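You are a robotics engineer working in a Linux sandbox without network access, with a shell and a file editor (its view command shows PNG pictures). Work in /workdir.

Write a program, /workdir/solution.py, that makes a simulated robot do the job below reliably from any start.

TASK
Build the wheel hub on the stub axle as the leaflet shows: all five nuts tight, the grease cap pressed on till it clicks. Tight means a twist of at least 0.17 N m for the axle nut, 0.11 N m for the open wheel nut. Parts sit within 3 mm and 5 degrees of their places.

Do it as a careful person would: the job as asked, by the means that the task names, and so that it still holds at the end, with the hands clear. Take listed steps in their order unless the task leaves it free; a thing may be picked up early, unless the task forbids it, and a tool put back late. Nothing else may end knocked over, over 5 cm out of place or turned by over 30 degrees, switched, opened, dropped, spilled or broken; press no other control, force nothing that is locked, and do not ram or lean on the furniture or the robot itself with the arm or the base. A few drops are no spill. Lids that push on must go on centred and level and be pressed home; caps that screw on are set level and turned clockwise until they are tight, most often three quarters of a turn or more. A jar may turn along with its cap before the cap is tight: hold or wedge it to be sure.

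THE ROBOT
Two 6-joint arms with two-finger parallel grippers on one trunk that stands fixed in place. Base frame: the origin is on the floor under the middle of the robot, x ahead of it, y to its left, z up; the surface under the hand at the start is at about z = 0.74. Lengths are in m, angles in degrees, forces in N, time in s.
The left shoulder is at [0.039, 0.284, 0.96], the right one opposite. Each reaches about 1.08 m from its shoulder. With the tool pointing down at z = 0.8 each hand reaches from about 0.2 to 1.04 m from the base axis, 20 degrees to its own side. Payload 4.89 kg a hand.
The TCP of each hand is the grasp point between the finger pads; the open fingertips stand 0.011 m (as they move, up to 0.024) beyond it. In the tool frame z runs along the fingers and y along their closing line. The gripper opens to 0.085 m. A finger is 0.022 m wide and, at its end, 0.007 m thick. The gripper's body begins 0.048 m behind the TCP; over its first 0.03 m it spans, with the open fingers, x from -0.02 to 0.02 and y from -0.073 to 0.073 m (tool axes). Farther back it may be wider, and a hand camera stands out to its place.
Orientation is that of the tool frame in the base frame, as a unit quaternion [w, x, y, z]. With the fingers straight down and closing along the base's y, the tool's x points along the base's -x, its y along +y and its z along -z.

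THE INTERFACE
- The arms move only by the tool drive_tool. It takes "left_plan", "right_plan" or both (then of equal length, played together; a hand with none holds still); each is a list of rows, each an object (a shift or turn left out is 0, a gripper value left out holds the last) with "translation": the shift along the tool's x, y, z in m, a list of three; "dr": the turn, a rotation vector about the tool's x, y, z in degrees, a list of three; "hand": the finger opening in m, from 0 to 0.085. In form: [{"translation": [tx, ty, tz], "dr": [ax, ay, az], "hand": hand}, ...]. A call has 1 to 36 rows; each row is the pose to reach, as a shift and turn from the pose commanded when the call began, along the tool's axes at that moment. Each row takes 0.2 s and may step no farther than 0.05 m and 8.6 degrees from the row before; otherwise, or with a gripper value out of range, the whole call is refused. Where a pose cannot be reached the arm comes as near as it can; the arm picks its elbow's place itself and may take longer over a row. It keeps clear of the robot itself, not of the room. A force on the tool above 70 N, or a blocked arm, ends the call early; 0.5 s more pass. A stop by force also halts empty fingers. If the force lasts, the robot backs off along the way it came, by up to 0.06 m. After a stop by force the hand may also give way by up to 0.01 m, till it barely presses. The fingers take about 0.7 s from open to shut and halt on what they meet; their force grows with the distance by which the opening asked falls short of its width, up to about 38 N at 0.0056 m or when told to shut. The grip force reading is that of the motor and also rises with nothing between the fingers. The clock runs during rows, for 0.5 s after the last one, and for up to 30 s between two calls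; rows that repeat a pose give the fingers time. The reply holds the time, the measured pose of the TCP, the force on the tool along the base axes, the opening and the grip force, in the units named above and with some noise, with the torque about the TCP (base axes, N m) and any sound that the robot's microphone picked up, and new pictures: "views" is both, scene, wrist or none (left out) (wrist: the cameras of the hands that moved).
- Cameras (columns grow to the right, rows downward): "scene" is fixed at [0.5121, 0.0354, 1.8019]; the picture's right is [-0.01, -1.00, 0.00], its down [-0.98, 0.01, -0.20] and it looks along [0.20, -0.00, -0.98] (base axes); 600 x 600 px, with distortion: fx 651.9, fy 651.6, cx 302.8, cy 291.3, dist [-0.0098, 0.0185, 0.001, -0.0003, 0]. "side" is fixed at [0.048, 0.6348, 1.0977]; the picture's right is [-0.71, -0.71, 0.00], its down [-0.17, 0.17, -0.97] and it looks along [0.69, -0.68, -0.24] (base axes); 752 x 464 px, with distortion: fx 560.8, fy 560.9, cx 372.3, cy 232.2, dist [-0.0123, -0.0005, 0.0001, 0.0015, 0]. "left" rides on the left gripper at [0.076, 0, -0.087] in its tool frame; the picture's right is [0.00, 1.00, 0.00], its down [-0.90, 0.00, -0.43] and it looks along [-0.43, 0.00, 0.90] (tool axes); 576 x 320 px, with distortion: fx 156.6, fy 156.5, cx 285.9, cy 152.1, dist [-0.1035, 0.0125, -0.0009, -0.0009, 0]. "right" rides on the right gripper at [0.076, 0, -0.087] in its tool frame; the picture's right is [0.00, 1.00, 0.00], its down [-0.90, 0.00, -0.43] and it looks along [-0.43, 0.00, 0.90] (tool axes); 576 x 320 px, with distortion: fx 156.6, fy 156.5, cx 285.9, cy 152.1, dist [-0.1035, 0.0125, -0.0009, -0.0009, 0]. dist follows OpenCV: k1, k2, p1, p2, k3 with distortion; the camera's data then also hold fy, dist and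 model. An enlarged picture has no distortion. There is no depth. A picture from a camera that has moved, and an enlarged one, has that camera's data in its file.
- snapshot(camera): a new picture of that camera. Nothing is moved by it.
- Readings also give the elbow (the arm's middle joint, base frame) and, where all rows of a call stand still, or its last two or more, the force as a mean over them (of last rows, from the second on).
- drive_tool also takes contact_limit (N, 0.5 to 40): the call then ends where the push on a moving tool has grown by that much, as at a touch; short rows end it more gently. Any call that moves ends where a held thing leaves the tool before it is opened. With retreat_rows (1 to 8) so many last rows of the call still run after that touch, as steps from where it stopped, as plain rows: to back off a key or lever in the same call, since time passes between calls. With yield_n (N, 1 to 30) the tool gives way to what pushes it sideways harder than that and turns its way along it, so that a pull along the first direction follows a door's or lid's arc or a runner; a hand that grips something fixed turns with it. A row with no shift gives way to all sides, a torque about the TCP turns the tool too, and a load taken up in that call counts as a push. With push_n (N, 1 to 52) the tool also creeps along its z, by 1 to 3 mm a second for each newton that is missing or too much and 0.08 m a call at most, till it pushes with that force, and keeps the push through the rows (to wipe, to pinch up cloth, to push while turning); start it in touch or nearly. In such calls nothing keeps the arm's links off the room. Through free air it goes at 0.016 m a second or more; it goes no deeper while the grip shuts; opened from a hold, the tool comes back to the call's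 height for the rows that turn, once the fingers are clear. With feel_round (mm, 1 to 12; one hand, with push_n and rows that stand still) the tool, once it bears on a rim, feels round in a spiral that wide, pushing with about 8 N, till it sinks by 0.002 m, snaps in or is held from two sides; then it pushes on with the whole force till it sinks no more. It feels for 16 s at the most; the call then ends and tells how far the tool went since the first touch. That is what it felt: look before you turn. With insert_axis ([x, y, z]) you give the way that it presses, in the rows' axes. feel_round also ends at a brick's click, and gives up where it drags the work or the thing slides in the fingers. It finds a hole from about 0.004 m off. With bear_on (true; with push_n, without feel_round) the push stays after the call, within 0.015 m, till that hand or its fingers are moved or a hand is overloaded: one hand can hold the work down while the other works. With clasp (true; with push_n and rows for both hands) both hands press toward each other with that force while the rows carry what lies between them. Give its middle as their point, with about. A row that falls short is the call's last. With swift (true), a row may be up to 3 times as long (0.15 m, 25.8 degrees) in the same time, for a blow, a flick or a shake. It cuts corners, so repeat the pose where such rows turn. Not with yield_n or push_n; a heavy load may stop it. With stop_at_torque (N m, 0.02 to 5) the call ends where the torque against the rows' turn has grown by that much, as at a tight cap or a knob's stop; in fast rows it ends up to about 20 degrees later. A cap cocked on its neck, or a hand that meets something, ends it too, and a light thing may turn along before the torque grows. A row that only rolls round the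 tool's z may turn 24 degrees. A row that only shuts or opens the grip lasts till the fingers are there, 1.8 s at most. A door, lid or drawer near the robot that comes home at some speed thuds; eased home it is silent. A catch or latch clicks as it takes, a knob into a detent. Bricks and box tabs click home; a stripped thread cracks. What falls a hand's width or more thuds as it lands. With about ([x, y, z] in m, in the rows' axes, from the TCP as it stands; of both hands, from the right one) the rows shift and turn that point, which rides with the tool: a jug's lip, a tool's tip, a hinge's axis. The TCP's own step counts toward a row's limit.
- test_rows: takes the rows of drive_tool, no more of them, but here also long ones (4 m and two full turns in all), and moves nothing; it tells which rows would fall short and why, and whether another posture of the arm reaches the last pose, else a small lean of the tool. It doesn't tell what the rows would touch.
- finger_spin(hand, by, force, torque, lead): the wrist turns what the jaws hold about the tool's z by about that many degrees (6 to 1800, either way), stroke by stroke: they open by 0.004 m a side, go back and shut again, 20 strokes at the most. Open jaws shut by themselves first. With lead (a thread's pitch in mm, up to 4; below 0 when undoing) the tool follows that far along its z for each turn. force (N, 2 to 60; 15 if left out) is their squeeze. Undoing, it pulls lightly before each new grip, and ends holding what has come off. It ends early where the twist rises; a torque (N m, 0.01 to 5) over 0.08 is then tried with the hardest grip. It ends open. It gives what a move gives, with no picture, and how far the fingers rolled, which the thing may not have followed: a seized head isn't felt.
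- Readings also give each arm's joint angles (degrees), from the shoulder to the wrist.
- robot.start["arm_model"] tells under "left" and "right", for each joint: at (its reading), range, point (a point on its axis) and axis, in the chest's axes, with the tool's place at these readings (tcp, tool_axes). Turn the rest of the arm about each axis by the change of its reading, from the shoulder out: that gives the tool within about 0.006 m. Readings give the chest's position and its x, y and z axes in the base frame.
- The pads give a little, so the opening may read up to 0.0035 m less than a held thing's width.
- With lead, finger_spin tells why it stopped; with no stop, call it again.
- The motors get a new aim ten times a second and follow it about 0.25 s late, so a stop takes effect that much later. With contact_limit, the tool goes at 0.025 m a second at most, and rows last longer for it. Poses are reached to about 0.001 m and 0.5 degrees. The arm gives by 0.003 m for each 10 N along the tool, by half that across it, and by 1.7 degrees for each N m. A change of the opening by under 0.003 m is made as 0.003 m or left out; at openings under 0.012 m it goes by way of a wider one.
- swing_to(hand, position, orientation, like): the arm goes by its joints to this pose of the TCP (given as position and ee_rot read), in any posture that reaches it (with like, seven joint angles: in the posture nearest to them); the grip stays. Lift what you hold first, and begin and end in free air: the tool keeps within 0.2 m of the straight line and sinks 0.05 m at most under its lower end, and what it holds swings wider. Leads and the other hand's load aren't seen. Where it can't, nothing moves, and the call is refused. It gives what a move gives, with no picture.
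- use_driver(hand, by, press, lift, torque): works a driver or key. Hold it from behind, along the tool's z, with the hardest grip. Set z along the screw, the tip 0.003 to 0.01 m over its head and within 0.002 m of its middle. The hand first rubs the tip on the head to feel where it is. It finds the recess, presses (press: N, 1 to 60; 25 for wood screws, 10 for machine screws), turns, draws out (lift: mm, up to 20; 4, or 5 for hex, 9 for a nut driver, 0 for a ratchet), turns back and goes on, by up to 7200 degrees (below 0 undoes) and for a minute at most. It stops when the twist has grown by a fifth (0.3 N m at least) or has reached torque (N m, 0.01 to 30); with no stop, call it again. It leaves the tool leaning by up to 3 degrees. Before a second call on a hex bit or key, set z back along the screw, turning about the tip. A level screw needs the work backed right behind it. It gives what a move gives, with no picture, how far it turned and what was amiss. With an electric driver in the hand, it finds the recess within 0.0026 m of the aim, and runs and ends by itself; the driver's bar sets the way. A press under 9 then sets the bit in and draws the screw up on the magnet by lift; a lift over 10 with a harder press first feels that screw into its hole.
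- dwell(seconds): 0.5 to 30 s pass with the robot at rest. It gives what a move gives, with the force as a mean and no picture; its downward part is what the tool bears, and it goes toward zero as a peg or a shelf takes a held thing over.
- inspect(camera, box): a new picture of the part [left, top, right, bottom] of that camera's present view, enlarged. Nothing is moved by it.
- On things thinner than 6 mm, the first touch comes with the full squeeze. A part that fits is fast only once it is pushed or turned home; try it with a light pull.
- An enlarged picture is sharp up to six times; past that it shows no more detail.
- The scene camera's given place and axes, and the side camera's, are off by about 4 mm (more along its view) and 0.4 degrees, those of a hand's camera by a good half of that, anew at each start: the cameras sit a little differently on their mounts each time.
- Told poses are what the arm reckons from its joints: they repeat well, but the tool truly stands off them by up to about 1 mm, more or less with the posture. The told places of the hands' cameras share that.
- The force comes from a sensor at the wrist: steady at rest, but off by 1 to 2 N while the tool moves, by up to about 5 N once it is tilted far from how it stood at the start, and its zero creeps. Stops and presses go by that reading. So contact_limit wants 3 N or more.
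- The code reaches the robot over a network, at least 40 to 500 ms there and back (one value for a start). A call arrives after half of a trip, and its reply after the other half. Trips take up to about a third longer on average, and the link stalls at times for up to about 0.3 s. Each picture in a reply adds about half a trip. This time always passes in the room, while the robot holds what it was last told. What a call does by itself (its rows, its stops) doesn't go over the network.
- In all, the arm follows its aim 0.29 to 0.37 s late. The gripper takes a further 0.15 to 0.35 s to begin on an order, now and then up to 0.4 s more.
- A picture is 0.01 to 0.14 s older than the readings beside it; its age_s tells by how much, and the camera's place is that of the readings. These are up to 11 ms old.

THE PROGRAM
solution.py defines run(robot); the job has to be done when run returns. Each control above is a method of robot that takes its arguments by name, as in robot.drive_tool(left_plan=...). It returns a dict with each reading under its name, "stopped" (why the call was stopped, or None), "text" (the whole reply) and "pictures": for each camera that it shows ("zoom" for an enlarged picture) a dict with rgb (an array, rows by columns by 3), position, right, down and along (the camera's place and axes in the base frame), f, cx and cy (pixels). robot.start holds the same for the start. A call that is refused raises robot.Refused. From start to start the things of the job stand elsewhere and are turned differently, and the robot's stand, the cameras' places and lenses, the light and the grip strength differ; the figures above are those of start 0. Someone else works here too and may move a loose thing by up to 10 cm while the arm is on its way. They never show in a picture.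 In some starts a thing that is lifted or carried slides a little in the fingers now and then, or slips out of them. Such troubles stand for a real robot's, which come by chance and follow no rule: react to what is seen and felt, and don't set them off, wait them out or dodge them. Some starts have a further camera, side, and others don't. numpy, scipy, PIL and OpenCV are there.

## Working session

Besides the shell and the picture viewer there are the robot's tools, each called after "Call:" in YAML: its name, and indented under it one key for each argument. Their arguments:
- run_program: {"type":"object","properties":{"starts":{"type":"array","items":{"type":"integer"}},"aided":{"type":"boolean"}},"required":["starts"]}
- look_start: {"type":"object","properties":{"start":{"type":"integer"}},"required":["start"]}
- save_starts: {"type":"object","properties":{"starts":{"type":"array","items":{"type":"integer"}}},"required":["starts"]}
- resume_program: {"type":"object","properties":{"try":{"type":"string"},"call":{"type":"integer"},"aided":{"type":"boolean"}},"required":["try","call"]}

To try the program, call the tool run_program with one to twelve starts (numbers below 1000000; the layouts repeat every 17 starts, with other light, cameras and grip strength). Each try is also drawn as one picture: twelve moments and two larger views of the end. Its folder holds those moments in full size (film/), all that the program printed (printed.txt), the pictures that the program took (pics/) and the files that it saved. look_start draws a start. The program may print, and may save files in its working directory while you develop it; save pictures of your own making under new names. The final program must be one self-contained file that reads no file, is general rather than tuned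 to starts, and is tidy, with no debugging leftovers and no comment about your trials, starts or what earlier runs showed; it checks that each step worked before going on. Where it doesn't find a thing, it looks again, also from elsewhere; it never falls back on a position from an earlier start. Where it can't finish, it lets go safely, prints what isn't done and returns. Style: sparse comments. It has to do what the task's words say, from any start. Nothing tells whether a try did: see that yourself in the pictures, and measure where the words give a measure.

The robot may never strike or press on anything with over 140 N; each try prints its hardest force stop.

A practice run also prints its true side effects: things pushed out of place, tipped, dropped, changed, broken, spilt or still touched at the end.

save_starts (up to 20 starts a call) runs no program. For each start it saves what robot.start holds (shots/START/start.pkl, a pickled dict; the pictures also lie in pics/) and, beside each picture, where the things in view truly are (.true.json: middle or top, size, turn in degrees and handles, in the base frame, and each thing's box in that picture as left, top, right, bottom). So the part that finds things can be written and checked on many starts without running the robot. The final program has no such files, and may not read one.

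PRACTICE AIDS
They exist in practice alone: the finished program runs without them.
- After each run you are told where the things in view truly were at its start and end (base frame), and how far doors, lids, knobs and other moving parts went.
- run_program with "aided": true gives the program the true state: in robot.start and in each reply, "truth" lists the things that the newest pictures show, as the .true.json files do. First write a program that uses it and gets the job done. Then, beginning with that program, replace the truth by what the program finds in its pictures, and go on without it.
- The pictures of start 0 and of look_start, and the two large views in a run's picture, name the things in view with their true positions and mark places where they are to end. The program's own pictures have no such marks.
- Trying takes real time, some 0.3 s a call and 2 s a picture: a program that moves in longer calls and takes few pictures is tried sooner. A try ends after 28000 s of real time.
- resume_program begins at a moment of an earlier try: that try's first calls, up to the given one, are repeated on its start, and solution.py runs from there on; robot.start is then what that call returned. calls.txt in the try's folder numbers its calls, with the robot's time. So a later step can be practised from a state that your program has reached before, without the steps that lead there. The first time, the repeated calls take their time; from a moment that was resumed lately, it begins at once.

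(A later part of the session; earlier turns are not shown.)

```bash
cd /workdir && cat src/a_shapes.py src/c_hand.py
```

```text
"""Builds the trailer hub on its stub axle: the left hand assembles, the right one fetches far parts."""
import cv2
import numpy as np
from scipy.spatial.transform import Rotation

MM = 1e-3
UP = np.array([0.0, 0.0, 1.0])
DOWN = np.diag([-1.0, 1.0, -1.0])


def unit(v):
    return v / np.maximum(np.linalg.norm(v, axis=-1, keepdims=True), 1e-12)


def turned(rotvec):
    return Rotation.from_rotvec(rotvec).as_matrix()


def rotvec_of(R):
    return Rotation.from_matrix(R).as_rotvec()


def about_z(degrees):
    return turned(np.radians(degrees) * UP)


def bearing_of(v):
    return np.degrees(np.arctan2(v[1], v[0]))


def wrapped(angle, period=360):
    return (angle + period / 2) % period - period / 2


def swing(a, b):
    """The shortest rotation vector that takes direction a to direction b."""
    axis = np.cross(a, b)
    return unit(axis) * np.arctan2(np.linalg.norm(axis), a @ b)


def angle_between(a, b):
    return np.degrees(np.arccos(np.clip(a @ b, -1, 1)))


def gap(a, b):
    return float(np.hypot(a[0] - b[0], a[1] - b[1]))


# Shapes are given in mm, from the middle of their underside. An edge row is a point and its direction.

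def ring(radius, z, at=(0, 0), count=None):
    count = count or int(np.clip(4 * radius, 20, 100))
    a = np.arange(count) * 2 * np.pi / count
    c, s = np.cos(a), np.sin(a)
    return np.c_[(at[0] + radius * c) * MM, (at[1] + radius * s) * MM, np.full(count, z * MM), -s, c, 0 * a]


def line(a, b, count):
    a, b = np.array(a, float), np.array(b, float)
    return np.c_[np.linspace(a, b, count) * MM, np.tile(unit(b - a), (count, 1))]


def polygon(sides, flat, z, count, at=(0, 0), turn=0):
    half = 0.8 * flat * np.tan(np.pi / sides)
    side = line((flat, -half, z), (flat, half, z), count)
    turns = [about_z(turn + 360 * k / sides) for k in range(sides)]
    return np.vstack([np.c_[side[:, :3] @ R.T + np.r_[at, 0] * MM, side[:, 3:] @ R.T] for R in turns])


def hexagon_edges(flat, bore, height):
    corners = [about_z(30 + 60 * k) @ [flat / np.cos(np.pi / 6), 0, 0] for k in range(6)]
    uprights = [line(c + 2 * UP, c + (height - 2) * UP, 5) for c in corners]
    return [polygon(6, flat, height, 8), polygon(6, flat, 0, 5), ring(bore, height, count=36)] + uprights


class Shape:
    """Edges to match in pictures, and tubes (bore, radius, bottom, top, x, y) that hide and obstruct."""

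    def __init__(self, name, edges, tubes, walls=(), sides=0, period=0, grip=(0, 0), reversible=True):
        self.name, self.sides, self.period, self.reversible = name, sides, period, reversible
        self.width, self.grip_height = np.array(grip) * MM
        self.edges = np.vstack(edges)
        self.tubes = np.array([tuple(t) + (0, 0)[:6 - len(t)] for t in tubes]) * MM
        self.walls = [tuple(w) + (0, 0)[:5 - len(w)] for w in walls]
        self.height = self.tubes[:, 3].max()
        self.radius = np.hypot(*self.edges[:, :2].T).max()

    def outline(self, eye):
        """All edges, with the outlines of round walls (radius, bottom, top, x, y) as seen from eye."""
        rows = [self.edges]
        for radius, low, high, x, y in self.walls:
            sight = eye[:2] / MM - (x, y)
            spread = np.degrees(np.arccos(min(1, radius / max(np.hypot(*sight), 1e-6))))
            for sign in (-1, 1):
                foot = about_z(bearing_of(sight) + sign * spread) @ [radius, 0, 0] + (x, y, 0)
                rows.append(line(foot + low * UP, foot + high * UP, 12))
        return np.vstack(rows)

    def distance(self, points):
        """Roughly how far the points lie outside the shape; below 0 inside."""
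        z, distances = points[..., 2], []
        for bore, radius, low, high, x, y in self.tubes:
            flat = points[..., :2] - (x, y)
            r = outer = np.hypot(flat[..., 0], flat[..., 1])
            if self.sides:
                a = np.arange(self.sides) * 2 * np.pi / self.sides
                outer = (flat @ [np.cos(a), np.sin(a)]).max(-1)
            distances.append(np.max([bore - r if bore else outer - radius, outer - radius, low - z, z - high], 0))
        return np.min(distances, 0)

    def contains(self, points):
        inside = (np.abs(points) < (self.radius, self.radius, self.height)).all(-1)
        inside[inside] = self.distance(points[inside]) < -1e-4
        return inside


class Easel(Shape):
    """A card that leans back over its foot."""

    def __init__(self, name, length, depth, height, lean):
        self.size, self.lean = np.array([depth / 2, length / 2, height]) * MM, np.radians(lean)
        top = height * np.tan(self.lean) - depth / 2
        corners = [(-depth / 2, length / 2, 0), (-depth / 2, -length / 2, 0),
                   (top, -length / 2, height), (top, length / 2, height)]
        super().__init__(name, [line(corners[k - 1], corners[k], 40) for k in range(4)], [(0, 0, 0, height)])

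    def distance(self, points):
        front = points[..., 2] * np.sin(self.lean) - (points[..., 0] + self.size[0]) * np.cos(self.lean)
        return np.maximum(front, (np.abs(points) - self.size).max(-1))


STUDS = [(70, 0), (0, 70), (-70, 0), (0, -70)]
BOLTS = [(x, y) for x in (-50.2, 50.2) for y in (-50.2, 50.2)]
RIM = ring(84.15, 0, (-70, 0), 400)

LEAFLET = Easel('leaflet', 420, 193, 265, 29.3)
PEG = Shape('peg', [polygon(4, 30, 8, 16)], [(0, 30, 0, 8), (0, 11, 0, 17), (0, 6, 0, 23)], sides=4, period=90)
PLATE = Shape('plate', [polygon(4, 59.5, 9.8, 15)], [(0, 60, 0, 9.8)] + [(0, 5, 0, 13.4) + at for at in BOLTS],
              sides=4)
AXLE = Shape('stub axle',
             [ring(6.45, 108.6, count=40), ring(30, 15.8), ring(21, 30.8), ring(14, 40), PLATE.edges]
             + [polygon(6, 4.85, 13.45, 3, at, 30) for at in BOLTS],
             [(0, 30, 0, 15.8), (0, 21, 0, 30.8), (0, 14, 0, 40), (0, 10.2, 0, 88), (0, 8.1, 0, 106.5),
              (0, 6.4, 0, 108.6)], period=180)
BEARING = Shape('bearing',
                [ring(r, z, count=60) for r in (11.25, 14.2, 20, 22.5) for z in (0, 14)]
                + [ring(23.5, 1, count=40)],
                [(10, 23.5, 1, 13), (11.2, 22.5, 0, 14)], walls=[(23.5, 2, 12)], grip=(47, 7))
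SPACER = Shape('spacer', [ring(14, 22), ring(11.25, 22), ring(14, 0), ring(11.25, 0)],
               [(11.2, 14, 0, 22), (10.2, 14, 1, 21)], walls=[(14, 2, 20)], grip=(28, 8))
HUB = Shape('hub',
            [ring(84.15, 22.3), ring(26.73, 52, count=50), ring(24.75, 52, count=70), ring(28.9, 44, count=50),
             ring(28.9, 22.3, count=50), ring(18.84, 35.7)] + [ring(4.44, 44.8, at) for at in STUDS],
            [(18.8, 84.1, 15, 22.3), (18.8, 28.9, 0, 35.7), (23.6, 28.9, 0, 44), (23.6, 26.7, 0, 50.7),
             (24.7, 26.7, 0, 52)] + [(0, 5.7, 22, 43) + at for at in STUDS],
            walls=[(5.8, 24, 42) + at for at in STUDS], period=90, grip=(58, 30), reversible=False)
STUD = Shape('stud', [ring(4.44, 22.5, count=30), ring(5.8, 0, count=30), RIM[RIM[:, 0] > 0.009]],
             [(0, 5.7, 0, 21), (0, 4.4, 0, 22.5)], walls=[(5.8, 2, 20)])
WASHER = Shape('washer', [ring(17.05, 3.5), ring(9.1, 3.5), ring(17.05, 0, count=40)], [(9, 17.05, 0, 3.5)],
               grip=(34, -1))
AXLE_NUT = Shape('axle nut', hexagon_edges(12, 8.3, 14), [(8.3, 12, 0, 14)], sides=6, period=60, grip=(24, 4))
CAP = Shape('grease cap', [ring(28.9, 29.5), ring(30, 27.4), ring(30, 0), ring(27, 0)],
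            [(26.8, 30, 0, 27.4), (0, 28.7, 27, 29.5), (0, 18, 27, 32)], walls=[(30, 2, 25)], grip=(60, 12),
            reversible=False)
WHEEL_NUT = Shape('wheel nut', hexagon_edges(9.5, 6.3, 19), [(6.3, 9.5, 0, 19)], sides=6, period=60, grip=(19, 9))


def fingertip(opening):
    """How far the fingertips stand beyond the TCP."""
    return np.interp(opening, np.array([19, 28, 38, 47, 60, 73, 85]) * MM,
                     np.array([24.2, 23.7, 22.7, 21.4, 18.9, 15.4, 11]) * MM)


class Gripper:
    """The gripper at one opening, as boxes (x, x, y, y, z, z) in the tool frame, mirrored in y."""

    radius = height = 0.08

    def __init__(self, opening):
        self.opening = opening
        self.half, self.tip = w, tip = opening / 2 / MM, fingertip(opening) / MM
        self.boxes = np.array([(-11.2, 11.2, w - 0.5, w + 7, tip - 38, tip),
                               (-7.5, 7.5, w, w + 14, tip - 38, tip - 6),
                               (-18, 18, w - 3, w + 26, tip - 55, tip - 37),
                               (-18, 18, 0, 55 + 0.43 * w, -80, tip - 52),
                               (-40, 45, 0, 45, -240, -72),
                               (40, 100, 0, 20, -125, -74)]) * MM

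    def contains(self, points):
        inside = np.abs(points[..., 0]) < 0.018
        p = points[inside]
        p[:, 1] = np.abs(p[:, 1])
        inside[inside] = np.any([((p > box[::2]) & (p < box[1::2])).all(-1) for box in self.boxes[:4]], 0)
        return inside

    def outline(self, eye):
        rows, tip = [], self.tip - 0.3
        for s in (-1, 1):
            y = s * self.half
            rows += [line((-5, y, tip), (5, y, tip), 14),
                     line((-11.17, y, tip - 7), (-11.17, y, tip - 33), 24),
                     line((11.1, y + s * 6.26, tip - 5), (11.1, y + s * 6.26, tip - 12), 10),
                     line((10.1, y + s * 2, tip - 2.6), (10.1, y + s * 5.5, tip - 2.6), 10)]
        return np.vstack(rows)

    def surface(self):
        grids = []
        for box in self.boxes:
            spacing = 0.008 if box[4] > -0.05 else 0.014
            axes = [np.linspace(a, b, 2 + int((b - a) / spacing)) for a, b in box.reshape(3, 2)]
            grid = np.stack(np.meshgrid(*axes), -1).reshape(-1, 3)
            grids.append(grid[((grid == box[::2]) | (grid == box[1::2])).any(1)])
        half = np.vstack(grids)
        return np.vstack([half, half * (1, -1, 1)])


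class Body:
    """A shape at a pose; match tells how well a picture bore that pose out."""

    def __init__(self, shape, p, R=None, match=0.0):
        self.shape, self.match = shape, match
        self.p, self.R = np.array(p, float), np.eye(3) if R is None else R

    def world(self, points):
        return np.asarray(points) @ self.R.T + self.p

    def local(self, points):
        return (points - self.p) @ self.R

    def relative_to(self, frame):
        return Body(self.shape, frame.local(self.p), frame.R.T @ self.R, self.match)

    def carried_by(self, frame):
        return Body(self.shape, frame.world(self.p), frame.R @ self.R, self.match)

    def distance(self, points):
        return self.shape.distance(self.local(points))

    def shifted(self, by):
        return Body(self.shape, self.p + by, self.R, self.match)

    def turned(self, R):
        """The body turned about its middle."""
        return Body(self.shape, self.middle + R @ (self.p - self.middle), R @ self.R, self.match)

    def resting_on(self, place):
        """The body as it is turned, with its middle over the place and its lowest edge at that height."""
        return self.shifted(place - np.r_[self.middle[:2], self.lowest])

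    @property
    def lowest(self):
        _, radius, low, high, x, y = self.shape.tubes.T
        centres = [self.world(np.c_[x, y, z])[:, 2] for z in (low, high)]
        rims = np.min(centres) if self.shape.sides else np.min(centres - radius * np.hypot(*self.R[2, :2]))
        return min(rims, self.world(self.shape.edges[:, :3])[:, 2].min())

    @property
    def highest(self):
        return 2 * self.middle[2] - self.lowest

    @property
    def middle(self):
        return self.world(UP * self.shape.height / 2)

    @property
    def yaw(self):
        return bearing_of(self.R[:, 0])

    @property
    def axis(self):
        """The direction that has to point up."""
        return self.R[:, 2] * (-1 if self.shape.reversible and self.R[2, 2] < 0 else 1)

    @property
    def tilt(self):
        return angle_between(self.axis, UP)

    def __repr__(self):  #D
        lean = np.degrees(swing(UP, self.R[:, 2] * np.sign(self.R[2, 2])))[:2]  #D
        return f'<{getattr(self.shape, "name", "tool")} {np.round(self.p * 1000, 1)} yaw {self.yaw:.1f} lean {lean.round(1)} m {self.match:.2f}>'  #D


CAMERA_AT = np.array([0.0757, 0.0, -0.0867])
CAMERA_AXES = camera_axes({'right': (0, 1, 0), 'down': (-0.9023, 0, -0.431), 'along': (-0.431, 0, 0.9023)})
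OPEN = 0.085
PLAY = 0.013
HULL = np.vstack([Gripper(OPEN).surface(), Gripper(0).surface()])


class Setback(Exception):
    """Something went wrong that a fresh look and another try may mend."""


def attitude(yaw, lean=(0, 0, 0)):
    """The tool pointing down, turned by yaw and then leaned by a rotation vector."""
    return turned(lean) @ about_z(yaw) @ DOWN


def settling(axis):
    """Where leaning the tool can bring the axis of a held part: up if possible, else level or down."""
    return UP if axis[2] > 0.68 else unit(axis * (1, 1, 0)) if axis[2] > -0.73 else -UP


class Hand:
    """One arm with its gripper and camera; load is the held part, in the tool's frame."""

    def __init__(self, robot, readings, side):
        self.robot, self.readings, self.side = robot, readings, side
        self.lens = robot.start['pictures'].get(side) or robot.snapshot(camera=side)['pictures'][side]
        self.sign = 1 if side == 'left' else -1
        self.base = np.array([0.06, 0.42 * self.sign, 0.96])
        self.rest = np.array([0.32, 0.55 * self.sign, 1.0])
        self.mount = Body(None, CAMERA_AT, CAMERA_AXES)
        self.aim, self.load, self.sounds = self.tool, None, []

    def call(self, name, **arguments):
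        try:
            reply = getattr(self.robot, name)(**arguments)
        except self.robot.Refused as refusal:
            raise Setback(f'{name} was refused: {refusal}') from refusal
        self.readings.update(reply)
        self.sounds.append(str(reply.get('heard')))
        trace(self, name, arguments, reply)  #D
        return reply

    def reading(self, name):
        return np.array(self.readings[f'{self.side}_{name}'])

    @property
    def width(self):
        return float(self.reading('grip_width'))

    @property
    def tool(self):
        R = Rotation.from_quat(np.roll(self.reading('ee_rot'), -1)).as_matrix()
        return Body(Gripper(self.width), self.reading('position'), R)

    @property
    def held(self):
        return self.load.carried_by(self.tool)

    @property
    def hull(self):
        return HULL if self.load is None else np.vstack([HULL, self.load.world(self.load.shape.edges[:, :3])])

    def heading(self, p):
        """The yaw at which the wrist is in the middle of its range, with the hand at p."""
        reach = max(gap(p, self.base), 0.15)
        return bearing_of(p - self.base) + np.degrees(np.arcsin(0.127 / reach)) * self.sign

    def wrist(self, p, R):
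        """Where the three wrist joints are for a pose; None if the arm can't take it with ease."""
        last = p - 0.242 * R[:, 2]
        ahead, aside, _ = about_z(self.heading(last)).T
        link = unit(np.cross(R[:, 2], aside))
        first = last - 0.1 * link
        stretch = np.hypot((first - self.base) @ ahead, first[2] - self.base[2])
        roll = max(angle_between(-link, R[:, 0]), abs(self.angles(p, R)[0] - self.heading(p)))
        if stretch < 0.8 and roll < 165:
            return np.array([last, first, first + 0.127 * self.sign * aside])

    def angles(self, p, R):
        lean = swing(-UP, R[:, 2])
        yaw = bearing_of((turned(-lean) @ R @ DOWN)[:, 0])
        return self.heading(p) + wrapped(yaw - self.heading(p)), lean

    def effort(self, pose):
        """How unwelcome a pose is, in degrees of lean."""
        (yaw, lean), now = self.angles(pose.p, pose.R), self.angles(self.aim.p, self.aim.R)[0]
        return np.degrees(np.linalg.norm(lean)) + 0.03 * abs(yaw - self.heading(pose.p)) + 0.02 * abs(yaw - now)

    def holding(self, place, yaw):
        """The tool's pose at that yaw in which the load rests on the place, upright if it can."""
        axis = self.load.carried_by(Body(None, np.zeros(3), attitude(yaw))).axis
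        R = turned(swing(axis, settling(axis))) @ attitude(yaw)
        load = self.load.carried_by(Body(None, np.zeros(3), R))
        return Body(Gripper(self.width + PLAY), load.resting_on(place).p - load.p, R)

    def rows(self, p, R, step):
        tool = self.aim
        (yaw0, lean0), (yaw1, lean1) = self.angles(tool.p, tool.R), self.angles(p, R)
        turn = abs(yaw1 - yaw0) + np.degrees(np.linalg.norm(lean1 - lean0))
        count = max(1, int(np.ceil(max(np.linalg.norm(p - tool.p) / step, turn / 8))))
        return [(tool.p + s * (p - tool.p), attitude(yaw0 + s * (yaw1 - yaw0), lean0 + s * (lean1 - lean0)))
                for s in np.arange(1, count + 1) / count]

    def plan(self, poses, opening=None):
        grip = {} if opening is None else {'hand': float(np.clip(opening, 0, OPEN))}
        return {f'{self.side}_plan': [
            {'translation': self.aim.local(p).tolist(), 'dr': np.degrees(rotvec_of(self.aim.R.T @ R)).tolist(), **grip}
            for p, R in poses]}

    def drive(self, poses, opening=None, **options):
        """Plays the poses, and keeps track of the commanded pose, from which the next rows count."""
        reply = self.call('drive_tool', **self.plan(poses, opening), **options)
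        (p, R), tool = poses[-1], self.tool
        shift, turn = tool.p - p, rotvec_of(tool.R @ R.T)
        if reply['stopped'] or np.linalg.norm(shift) > 2 * MM or np.linalg.norm(turn) > np.radians(1):
            self.aim = tool
        else:
            self.aim = Body(None, p + shift / 4, turned(turn / 4) @ R)
        if self.load and self.width < self.load.shape.width / 2:
            name, self.load = self.load.shape.name, None
            raise Setback(f'the {name} slipped out of the fingers')
        return reply

    def move(self, p, R=None, step=0.04, opening=None, **options):
        """Goes straight to a pose; tells whether it got there without a stop."""
        p, R = np.array(p, float), self.aim.R if R is None else R
        poses = self.rows(p, R, step)
        for _ in range(len(poses) // 30):
            if self.drive(poses[:30], opening, **options)['stopped']:
                return False
            poses = self.rows(p, R, step)
        return not self.drive((poses + poses[-1:])[:36], opening, **options)['stopped']

    def stay(self, rows, opening=None, **options):
        reply = self.call('drive_tool', **self.plan([(self.aim.p, self.aim.R)] * rows, opening), **options)
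        if 'push_n' in options or reply['stopped']:
            self.aim = self.tool
        return reply

    def shut(self):
        self.stay(1, 0)
        self.stay(1)

    def release(self):
        self.load = None
        self.stay(1, max(self.width + PLAY, 0.03))

    def view(self, points=None, box=None):
        """An enlarged picture of the points from the hand's camera."""
        tool = self.tool
        box = box or box_round(self.lens, self.pixels(points))
        picture = self.call('inspect', camera=self.side, box=box)['pictures']['zoom']
        tool.R = camera_axes(picture) @ CAMERA_AXES.T
        camera = self.mount.carried_by(tool)
        view = View(picture, camera.p, camera.R, [tool])
        view.tool = tool
        keep(view)  #D
        return view

    def pixels(self, points):
        camera = self.mount.carried_by(self.tool)
        return raw_pixels(self.lens, camera.p, camera.R, points)

    def view_of(self, body, margin, rise=0.0):
        rim = ring((body.shape.radius + margin) / MM, 0, count=12)[:, :3]
        return self.view(body.world(np.vstack([rim - UP * margin / 2,
                                               rim + UP * (body.shape.height + margin / 2 + rise)])))

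    def calibrate(self):
        """Finds how the camera sits on the hand from the open fingers in its picture."""
        tool = self.tool
        view = self.view(tool.world(tool.shape.outline(None)[:, :3] * (1, 1.3, 1)))
        tool, view.blockers = view.tool, []
        seen = view.search([tool], lattice(1.5 * MM, 0.009, 0.009, 0.012) @ view.axes.T, 1.5 * MM)[0]
        seen = view.fit(seen, 0.005, 0.3)
        view.draw([seen], f'{count()}_fingers')  #D
        if seen.match > 0.7:
            self.mount = Body(None, view.eye, view.axes).relative_to(seen)
        log('mount', self.side, (self.mount.p - CAMERA_AT) * 1000, np.degrees(rotvec_of(self.mount.R @ CAMERA_AXES.T)), seen.match)  #D
        return seen.match > 0.7

    def look_at_load(self):
        """Measures how the part sits between the fingers."""
        view = self.view_of(self.held, 0.008)
        guess, across = self.load.carried_by(view.tool), view.tool.R[:, 1]
        for reach, leans in ((0.002, [0]), (0.012, range(-24, 25, 6))):
            poses = [pose.turned(turned(np.radians(a) * across)) for a in leans
                     for pose in yaws(guess, min(guess.shape.period, 12), 3)]
            start = view.search(poses, lattice(MM, reach, 0.002, reach) @ view.tool.R.T, MM)[0]
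            seen = view.fit(start, 0.003, 4)
            if angle_between(seen.R[:, 2], guess.R[:, 2]) < 2:
                seen = view.fit(seen.turned(turned(swing(seen.R[:, 2], guess.R[:, 2]))), 0.002, (0.1, 0.1, 4))
            log('load', self.load, '->', seen.relative_to(view.tool))  #D
            view.draw([seen], f'{count()}_load')  #D
            if seen.match > (0.8 if reach < 0.01 else 0.6):
                self.load = seen.relative_to(view.tool)
                return
        raise Setback(f'the {guess.shape.name} sits askew in the fingers')
```

```bash
cd /workdir && cat src/d_bench.py src/e_job.py
```

```text
TABLE = 0.74
AREA = np.array([0.78, 0.05, TABLE]), (0.36, 0.52)
LEAFLET_AREA = np.array([1.1, 0.1, TABLE]), (0.25, 0.4)
PARTS = {BEARING: 2, SPACER: 1, HUB: 1, WASHER: 1, AXLE_NUT: 1, CAP: 1, WHEEL_NUT: 4, PEG: 1}
SURE, DOUBTFUL = 0.72, 0.45
FLANGE_TOP, PEG_SHOULDER = 22.3 * MM, 17 * MM


def studs_of(hub):
    return [Body(STUD, hub.world(about_z(a) @ [0.07, 0, FLANGE_TOP]), hub.R @ about_z(a)) for a in range(0, 360, 90)]


def clearance(points, bodies, enough=0.02):
    least = enough
    for body in bodies:
        near = np.linalg.norm(points - body.middle, axis=1) < body.shape.radius + body.shape.height / 2 + enough
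        if near.any():
            least = min(least, body.distance(points[near]).min() - (0.01 if body.shape is LEAFLET else 0))
    return least


class Bench:
    """What is known to stand on the table."""

    def __init__(self):
        self.level = TABLE
        self.axle = self.leaflet = self.extent = None
        self.loose, self.fitted, self.phantoms = [], [], []

    @property
    def hub(self):
        return next((b for b in self.fitted if b.shape is HUB), None)

    @property
    def fixtures(self):
        plate = self.axle and Body(PLATE, self.axle.p, self.axle.R)
        return [b for b in (self.axle, plate, self.leaflet) if b] + self.fitted

    def around(self, part=None):
        return [b for b in self.fixtures + self.loose if b is not part]

    def left_over(self, shape):
        return PARTS[shape] - sum(b.shape is shape for b in self.fitted)

    def turn_hub(self, number, p):
        """Follows the hub, with its nuts, to where that stud is now."""
        turn = about_z(bearing_of(p - self.hub.p) - 90 * number - self.hub.yaw)
        for body in self.fitted:
            if body.shape in (HUB, WHEEL_NUT):
                body.p, body.R = self.axle.p + turn @ (body.p - self.axle.p), turn @ body.R

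    def ground(self, points):
        """The points, put on the table, the axle's plate, the peg's foot or the fitted hub's flange."""
        z = np.full(len(points), self.level)
        for body in self.around():
            if body.shape in (PLATE, PEG):
                _, half, _, top = body.shape.tubes[0, :4]
                z[np.abs(body.local(points)[:, :2]).max(1) < half] = self.level + top
        if self.hub:
            z[np.hypot(*(points - self.hub.p)[:, :2].T) < HUB.radius] = self.hub.p[2] + FLANGE_TOP
        return np.c_[points[:, :2], z]

    def scan(self, view, poses, places, step, count):
        """Fits to the likeliest few of the poses, tried at all the places."""
        if not len(places):
            return []
        middle = view.at_height(np.array(view.rgb.shape[1::-1]) / 2, self.level)
        peaks = view.search([b.shifted(middle) for b in poses], places - middle, step, count=count)
        others = [b for b in self.fixtures if b.shape is not poses[0].shape]
        return [view.refine(b, 1.2 * step, 90 if b.shape is HUB else 12, others, 0.004)
                for b in peaks if b.match > 0.15]

    def find_large(self, view, shape, span, area=AREA):
        step = 0.004 if shape.radius < 0.1 else 0.008
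        places = lattice(step, *area[1]) + area[0]
        found = self.scan(view, yaws(Body(shape, np.zeros(3)), span, np.degrees(step / shape.radius)),
                          places[view.shows(places, -150)], step, 4)
        best = max(found, key=lambda b: b.match, default=None)
        log('large', best, [round(b.match, 2) for b in found])  #D
        return best if best and best.match > 0.65 else None

    def spot(self, view, poses, earlier=None):
        """What a picture shows of the given poses of small things, anywhere on the bench."""
        step = 0.002
        places = lattice(step, *AREA[1]) + AREA[0]
        places = self.ground(places[view.shows(places, 10)])
        places = places[view.busy(places, 0.015, earlier) | view.busy(places, 0.033, earlier)] if len(places) else places
        places = places[view.unhidden(places + 0.002 * UP, [self.leaflet] if self.leaflet else [])]
        for body in self.loose:
            if self.trust(body) > SURE and body.shape is not PEG:
                places = places[np.hypot(*(places - body.middle)[:, :2].T) > body.shape.radius + 0.005]
        found = []
        for group in filter(None, poses):
            room = min(group[0].shape.radius, 0.02 if group[0].tilt < 45 else 0.007) + 0.024
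            found += self.scan(view, group, places[np.hypot(*(places - self.axle.p)[:, :2].T) > room], step, 6)
        for body in found:
            body.match *= min(1, 1.5 * len(view.visible_edges(body, self.fixtures)) / (1 + len(view.visible_edges(body))))
        return [b for b in found if b.match > DOUBTFUL and view.shows(b.world(b.shape.edges[:, :3])).mean() > 0.9]

    def trust(self, body):
        """A candidate's match, less for each time that a close look found nothing there."""
        return body.match - 0.25 * sum(b.shape is body.shape and gap(b.middle, body.middle) < 0.012 for b in self.phantoms)

    def take_stock(self, candidates):
        """Keeps the best candidates, as many of each kind as there are, and none that overlap."""
        self.loose = []
        for body in sorted(candidates, key=lambda b: -self.trust(b) - 4 * b.shape.radius):
            rivals = [b for b in self.loose + self.fitted if {b.shape, body.shape} != {PEG, WASHER}]
            rivals += [stud for b in rivals if b.shape is HUB for stud in studs_of(b)]
            apart = all(gap(b.middle, body.middle) > 0.7 * max(min(b.shape.radius, 0.035), body.shape.radius) + 0.006
                        for b in rivals)
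            if apart and sum(b.shape is body.shape for b in self.loose) < self.left_over(body.shape):
                self.loose.append(body.resting_on(self.ground(body.middle[None])[0]))
        log('stock', *[f'{b.shape.name}({b.middle[0]*1000:.0f},{b.middle[1]*1000:.0f},{b.lowest*1000:.0f}{" T" if b.tilt > 20 else ""} {b.match:.2f})' for b in self.loose])  #D
        for peg in [b for b in self.loose if b.shape is PEG]:
            self.loose = [Body(WASHER, peg.p + UP * PEG_SHOULDER, match=b.match)
                          if b.shape is WASHER and gap(b.p, peg.p) < 0.012 else b for b in self.loose]

    def unfound(self):
        return [shape for shape in PARTS if shape is not PEG
                and sum(b.shape is shape and self.trust(b) > SURE for b in self.loose) < self.left_over(shape)]

    def room(self, hand, pose, part=None):
        """How well the hand clears everything but the part on its way down to a pose; below 0 if it can't go."""
        joints = hand.wrist(pose.p, pose.R)
        if joints is None or hand.wrist(pose.p + (self.level + 0.17 - pose.p[2]) * UP, pose.R) is None:
            return -1.0
        surface = pose.shape.surface()
        points, others = pose.world(surface), self.around(part)
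        if part:
            points[:, 2] = np.maximum(points[:, 2], part.lowest + 0.005)
        swept = np.vstack([points + UP * h for h in (0, 0.02, 0.04, 0.06)])
        return min(clearance(swept, others), clearance(points, [part] if part else []) + 0.01,
                   clearance(joints, others, 0.08) - 0.06, joints[:, 2].min() - self.level - 0.06,
                   points[surface[:, 2] < -0.02, 2].min() - self.level)

    def roomiest(self, hand, poses, part=None):
        """The pose that best combines ease and room, with its cost; None if there is no room at all."""
        best, least = None, np.inf
        for effort, pose in sorted(((hand.effort(pose), pose) for pose in poses), key=lambda pair: pair[0]):
            if effort > least:
                break
            room = self.room(hand, pose, part)
            cost = effort + 2.5 * max(0, 12 - room / MM)
            if room > 2 * MM and cost < least:
                best, least = pose, cost
                best.room = room  #D
        return best, least

    def grip(self, hand, part, to_mount):
        """The best pose in which to take a part, and its cost; only to shift it, the fingers may be well skewed."""
        shape, upright = part.shape, part.tilt < 8
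        if to_mount and not upright:
            return None, np.inf
        most = 45 if not to_mount else 18 if shape is WASHER else 0
        if upright:
            turns = part.yaw + np.arange(30, 390, 60) if shape.sides else np.arange(0, 360, 10)
        else:
            turns = bearing_of(part.axis) + np.arange(0, 360, 10 if part.tilt > 150 else 180)
        outcomes = {}
        for skew in np.radians(np.arange(-most, most + 1, 9)):
            height = shape.grip_height if skew == 0 or shape is HUB else -0.005 if shape is WASHER else 0.003
            if 45 < part.tilt < 135:
                height = max(0.003, shape.radius - 0.016)
            elif not upright:
                height = part.middle[2] - part.lowest - shape.height / 2 + min(height, 0.003)
            pad = np.r_[part.middle[:2], part.lowest + height + 0.01 * np.cos(skew) + 0.0112 * abs(np.sin(skew))]
            for yaw in turns:
                R = attitude(yaw) @ turned((0, skew, 0))
                pose = Body(Gripper(shape.width + PLAY + (0 if upright else 0.004)),
                            pad - R[:, 2] * (fingertip(shape.width) - 0.01), R)
                axis = part.relative_to(pose).carried_by(Body(None, np.zeros(3), DOWN)).axis
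                outcomes.setdefault(round(100 * (1 - settling(axis)[2])), []).append(pose)
        for penalty in sorted(outcomes):
            pose, cost = self.roomiest(hand, outcomes[penalty], part)
            if pose:
                return pose, cost + penalty
        return None, np.inf

    def free_places(self, shape, near, hand):
        """Places for a part that the given hand reaches squarely, the roomy and near ones first."""
        low, high = self.extent
        places = lattice(0.015, *(high - low) / 2) + np.r_[(low + high) / 2, self.level]
        reach, off_axle = (np.hypot(*(places - p)[:, :2].T) for p in (hand.base, self.axle.p))
        places = places[(reach < 0.86) & (off_axle > 0.15 + shape.radius / 2)]
        room = np.min([b.distance(places) - 0.03 if b.shape is LEAFLET else
                       np.hypot(*(places - b.middle)[:, :2].T) - b.shape.radius for b in self.around()], 0) - shape.radius
        cost = np.hypot(*(places - near)[:, :2].T) + 10 * np.maximum(0, 0.04 - room)
        return [places[k] for k in np.argsort(cost) if room[k] > 0.012]


TRAVEL_HEIGHT = 0.125
ATTEMPTS = 7


class Handler:
    """Finds the parts and brings them to the left hand."""

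    def __init__(self, robot):
        readings = dict(robot.start)
        self.left, self.right = (Hand(robot, readings, side) for side in ('left', 'right'))
        self.scene = robot.start['pictures'].get('scene') or robot.snapshot(camera='scene')['pictures']['scene']
        self.scene_error = np.zeros(3)
        self.bench, self.candidates, self.dropped, self.first_tiles = Bench(), [], [], []

    def travel(self, hand, p, R, opening=None):
        """Up, across over everything on the table, and gently down."""
        if p is not hand.rest:
            self.park(self.right if hand is self.left else self.left)
        hull, level = hand.hull, self.bench.level + TRAVEL_HEIGHT
        start, end = (q + UP * max(0, level - q[2] - (hull @ T[2]).min()) for q, T in ((hand.aim.p, hand.aim.R), (p, R)))
        if gap(start, end) < 0.003 and np.linalg.norm(rotvec_of(R.T @ hand.aim.R)) < 0.05:
            start = end = p + UP * max(0, hand.aim.p[2] - p[2])
        if start[2] > hand.aim.p[2] + MM and not hand.move(start, step=0.015):
            raise Setback('the hand was stopped on its way up')
        for q, T in self.route(hand, end, R):
            if not hand.move(q, T, opening=opening):
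                raise Setback('the hand was stopped on its way across')
        if end[2] > p[2] + MM and not hand.move(p, R, 0.005, contact_limit=8):
            raise Setback('the hand met something on its way down')

    def route(self, hand, p, R):
        """The straight way, or one that bends toward the robot to pass the leaflet."""
        rows, hull = hand.rows(p, R, 0.03), hand.hull[::5]
        tent = 1 - np.abs(np.linspace(-1, 1, len(rows) + 1)[1:])
        for bend in (0, 0.04, 0.08, 0.12, 0.16):
            swept = np.vstack([q - (bend * s, 0, 0) + hull @ T.T for s, (q, T) in zip(tent, rows)])
            if not self.bench.leaflet or clearance(swept, [self.bench.leaflet]) > 0.005:
                q, T = rows[(len(rows) - 1) // 2]
                return [(q - (bend, 0, 0), T), (p, R)] if bend else [(p, R)]
        return [(p, R)]

    def park(self, hand):
        if gap(hand.aim.p, hand.rest) > 0.02:
            self.travel(hand, hand.rest, attitude(0), OPEN)

    def scene_views(self):
        """The whole bench from the scene camera, then its enlarged parts."""
        self.park(self.left)
        self.park(self.right)
        eye, axes = np.array(self.scene['position']), camera_axes(self.scene)
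        pixels = raw_pixels(self.scene, eye, axes, lattice(0.025, *AREA[1]) + AREA[0])
        boxes = [[0, 0, *self.scene['rgb'].shape[1::-1]]] + tile_boxes(self.scene, pixels)
        pictures = (self.left.call('inspect', camera='scene', box=box)['pictures']['zoom'] for box in boxes)
        return [View(p, np.array(p['position']) - self.scene_error, camera_axes(p)) for p in pictures]

    def prepare(self):
        bench = self.bench
        for hand in (self.left, self.right):
            if not hand.calibrate():
                raise Setback(f'the {hand.side} camera does not show the fingers well')
        views = self.scene_views()
        keep(views[0])  #D
        axle = bench.find_large(views[0], AXLE, 90)
        bench.leaflet = bench.find_large(views[0], LEAFLET, 70, LEAFLET_AREA)
        if not axle:
            raise Setback('the stub axle is not to be seen')
        seen = axle
        for height, margin in ((0.19, 0.03), (0.17, 0.004)):
            self.travel(self.left, seen.p + UP * height, attitude(self.left.heading(seen.p)), OPEN)
            view = self.left.view_of(seen, margin)
            seen = view.refine(seen, margin, 10, height_spread=0.004, lean_spread=0.1)
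            log('axle', seen); view.draw([seen], f'{count()}_axle')  #D
            if seen.match < 0.6:
                raise Setback('the stub axle is not where the scene camera shows it')
        error = (axle.p - seen.p) * (1, 1, 0)
        for view in views:
            view.eye = view.eye - error
        self.scene_error += error
        bench.axle, bench.level = Body(AXLE, seen.p, about_z(seen.yaw)), seen.p[2]
        bench.leaflet = bench.leaflet and bench.leaflet.shifted(-error)
        self.survey(views)
        places = np.array([b.p[:2] for b in bench.loose + [bench.axle] if b.match > SURE or b is bench.axle])
        bench.extent = places.min(0), places.max(0)

    def hand_views(self):
        """The bench from the hands' cameras, one viewpoint after another."""
        axle = self.bench.axle.p
        for x, y in ((-0.05, -0.12), (-0.05, 0.16), (-0.1, -0.35), (0.1, 0)):
            p = axle + (x, y, 0.2)
            hand = self.left if self.left.wrist(p, attitude(self.left.heading(p))) is not None else self.right
            while hand.wrist(p, attitude(hand.heading(p))) is None:
                p -= 0.02 * unit(p - hand.base)
            self.travel(hand, p, attitude(hand.heading(p)), OPEN)
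            region = lattice(0.02, 0.16, 0.16) + np.r_[p[:2], self.bench.level]
            yield [hand.view(box=box) for box in tile_boxes(hand.lens, hand.pixels(region))]

    def survey(self, views=None):
        """Takes stock with the scene camera, and looks from the hands for whatever is missing."""
        bench = self.bench
        whole, *tiles = views or self.scene_views()
        for k, view in enumerate([whole] + tiles): keep(view, f's{k}')  #D
        bench.loose = []
        hub = bench.find_large(whole, HUB, 90) if bench.left_over(HUB) else None
        poses = [standing(shape) for shape in PARTS if shape is not HUB and bench.left_over(shape)]
        found = [b for view in tiles for b in bench.spot(view, poses)] + ([hub] if hub else [])
        bench.take_stock(found)
        doubts = set(bench.unfound() + self.dropped) - {HUB}
        if doubts:
            found += [b for view, earlier in zip(tiles, self.first_tiles or [None] * len(tiles))
                      for b in bench.spot(view, [toppled(shape) for shape in doubts], earlier)]
            bench.take_stock(found)
        self.candidates, self.first_tiles = found, self.first_tiles or tiles

    def search_for(self, shape):
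        bench = self.bench
        for views in self.hand_views():
            for view in views:
                self.candidates += (list(filter(None, [bench.find_large(view, HUB, 90)])) if shape is HUB
                                    else bench.spot(view, [standing(shape), toppled(shape)]))
            bench.take_stock(self.candidates)
            if any(b.shape is shape and bench.trust(b) > SURE for b in bench.loose):
                break

    def look_at(self, hand, part):
        """Measures a loose part with the hand's camera, however it stands or lies."""
        bench, shape, margin = self.bench, part.shape, 0.014
        view, others = hand.view_of(part, margin), bench.fixtures
        bench.loose.remove(part)
        place = bench.ground(part.middle[None])[0]
        places = [place, np.r_[place[:2], bench.level + PEG_SHOULDER]] if shape is WASHER else [place]
        fits = [view.refine(Body(shape, p), margin, 90, others) for p in places]
        for poses, spread in ((toppled(shape), 1), (leaning(shape), 10)):
            if poses and max(b.match for b in fits) < 0.88:
                start = view.search([b.shifted(place) for b in poses], lattice(1.5 * MM, margin, margin), 1.5 * MM, others)
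                fits.append(view.fit(start[0], 0.006, (spread, spread, 10), others, (12, 8, 5, 3, 2, 2)))
        seen = max(fits, key=lambda b: b.match)
        log('look', part, '->', seen, [round(b.match, 2) for b in fits]); view.draw([seen], f'{count()}_{shape.name}', others)  #D
        if seen.match < 0.65:
            bench.phantoms.append(part)
            raise Setback(f'the {shape.name} is not where it was seen')
        bench.loose.append(seen)
        return seen

    def pick(self, hand, part, to_mount):
        """Takes a loose part after a close look; tells whether there was room to."""
        shape, grip = part.shape, self.bench.grip(hand, part, to_mount)[0]
        for _ in range(3):
            if grip is None:
                return False
            log('grip', grip, f'room {grip.room*1000:.1f}')  #D
            rise = UP * (part.highest + 0.035 + fingertip(shape.width) - grip.p[2])
            self.travel(hand, grip.p + rise, grip.R, grip.shape.opening)
            part = self.look_at(hand, part)
            grip = self.bench.grip(hand, part, to_mount)[0]
            if grip and np.linalg.norm(rotvec_of(grip.R.T @ hand.aim.R)) < np.radians(25):
                break
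        else:
            return False
        hand.move(grip.p + rise, grip.R, 0.01, grip.shape.opening)
        hand.move(grip.p, grip.R, 0.005, contact_limit=8)
        if hand.tool.p[2] > grip.p[2] + (0.007 if shape is WASHER else 0.003):
            raise Setback(f'something is in the way at the {shape.name}')
        hand.shut()
        widest = 2 * shape.radius if shape.sides and part.tilt > 8 else shape.width
        if not shape.width - 0.0035 < hand.width < widest + 0.002:
            raise Setback(f'the fingers did not close squarely on the {shape.name}')
        self.bench.loose.remove(part)
        self.dropped = [shape]
        hand.load = part.shifted(-hand.tool.R[:, 1] * hand.tool.local(part.middle)[1]).relative_to(hand.tool)
        return True

    def set_down(self, hand):
        """Stands the load on a free place where the left hand can take it squarely."""
        bench, shape = self.bench, hand.load.shape
        poses = ((place, bench.roomiest(hand, [hand.holding(place, yaw) for yaw in range(0, 360, 20)])[0])
                 for place in bench.free_places(shape, hand.tool.p, self.left)[:150])
        place, pose = next((pair for pair in poses if pair[1]), (None, None))
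        if pose is None:
            raise Setback(f'there is no free place for the {shape.name}')
        self.travel(hand, pose.p + UP * 0.035, pose.R)
        hand.move(pose.p - UP * 0.006, pose.R, 0.004, contact_limit=5)
        if hand.tool.p[2] > pose.p[2] + 0.012:
            raise Setback(f'something is in the way under the {shape.name}')
        held = hand.held
        hand.release()
        bench.loose.append(held.resting_on(np.r_[held.middle[:2], bench.level]))

    def shift(self, part):
        """Moves a part, with either hand, to where the left one can take it squarely."""
        hand = min((self.left, self.right), key=lambda h: self.bench.grip(h, part, False)[1])
        if self.pick(hand, part, False):
            self.set_down(hand)
        elif part in self.bench.loose:
            self.bench.phantoms.append(part)
            raise Setback(f'neither hand gets at the {part.shape.name}')

    def fetch(self, shape):
        """Ends with a part of that shape in the left hand."""
        bench = self.bench
        if not any(b.shape is shape and bench.trust(b) > DOUBTFUL for b in bench.loose):
            self.search_for(shape)
        for _ in range(6):
            parts = [b for b in bench.loose if b.shape is shape]
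            if not parts:
                break
            costs = [bench.grip(self.left, b, True)[1] for b in parts]
            cost, part = min(zip(costs, parts),
                             key=lambda pair: (bench.trust(pair[1]) < SURE, pair[0], gap(pair[1].p, self.left.base)))
            if cost == np.inf:
                self.shift(part)
            elif self.pick(self.left, part, True):
                return
        raise Setback(f'no {shape.name} is at hand')

    def let_go(self):
        """Empties the hands, setting down what they carry."""
        for hand in (self.left, self.right):
            if hand.load:
                self.set_down(hand)
            elif hand.width < OPEN - 0.003:
                hand.release()
```

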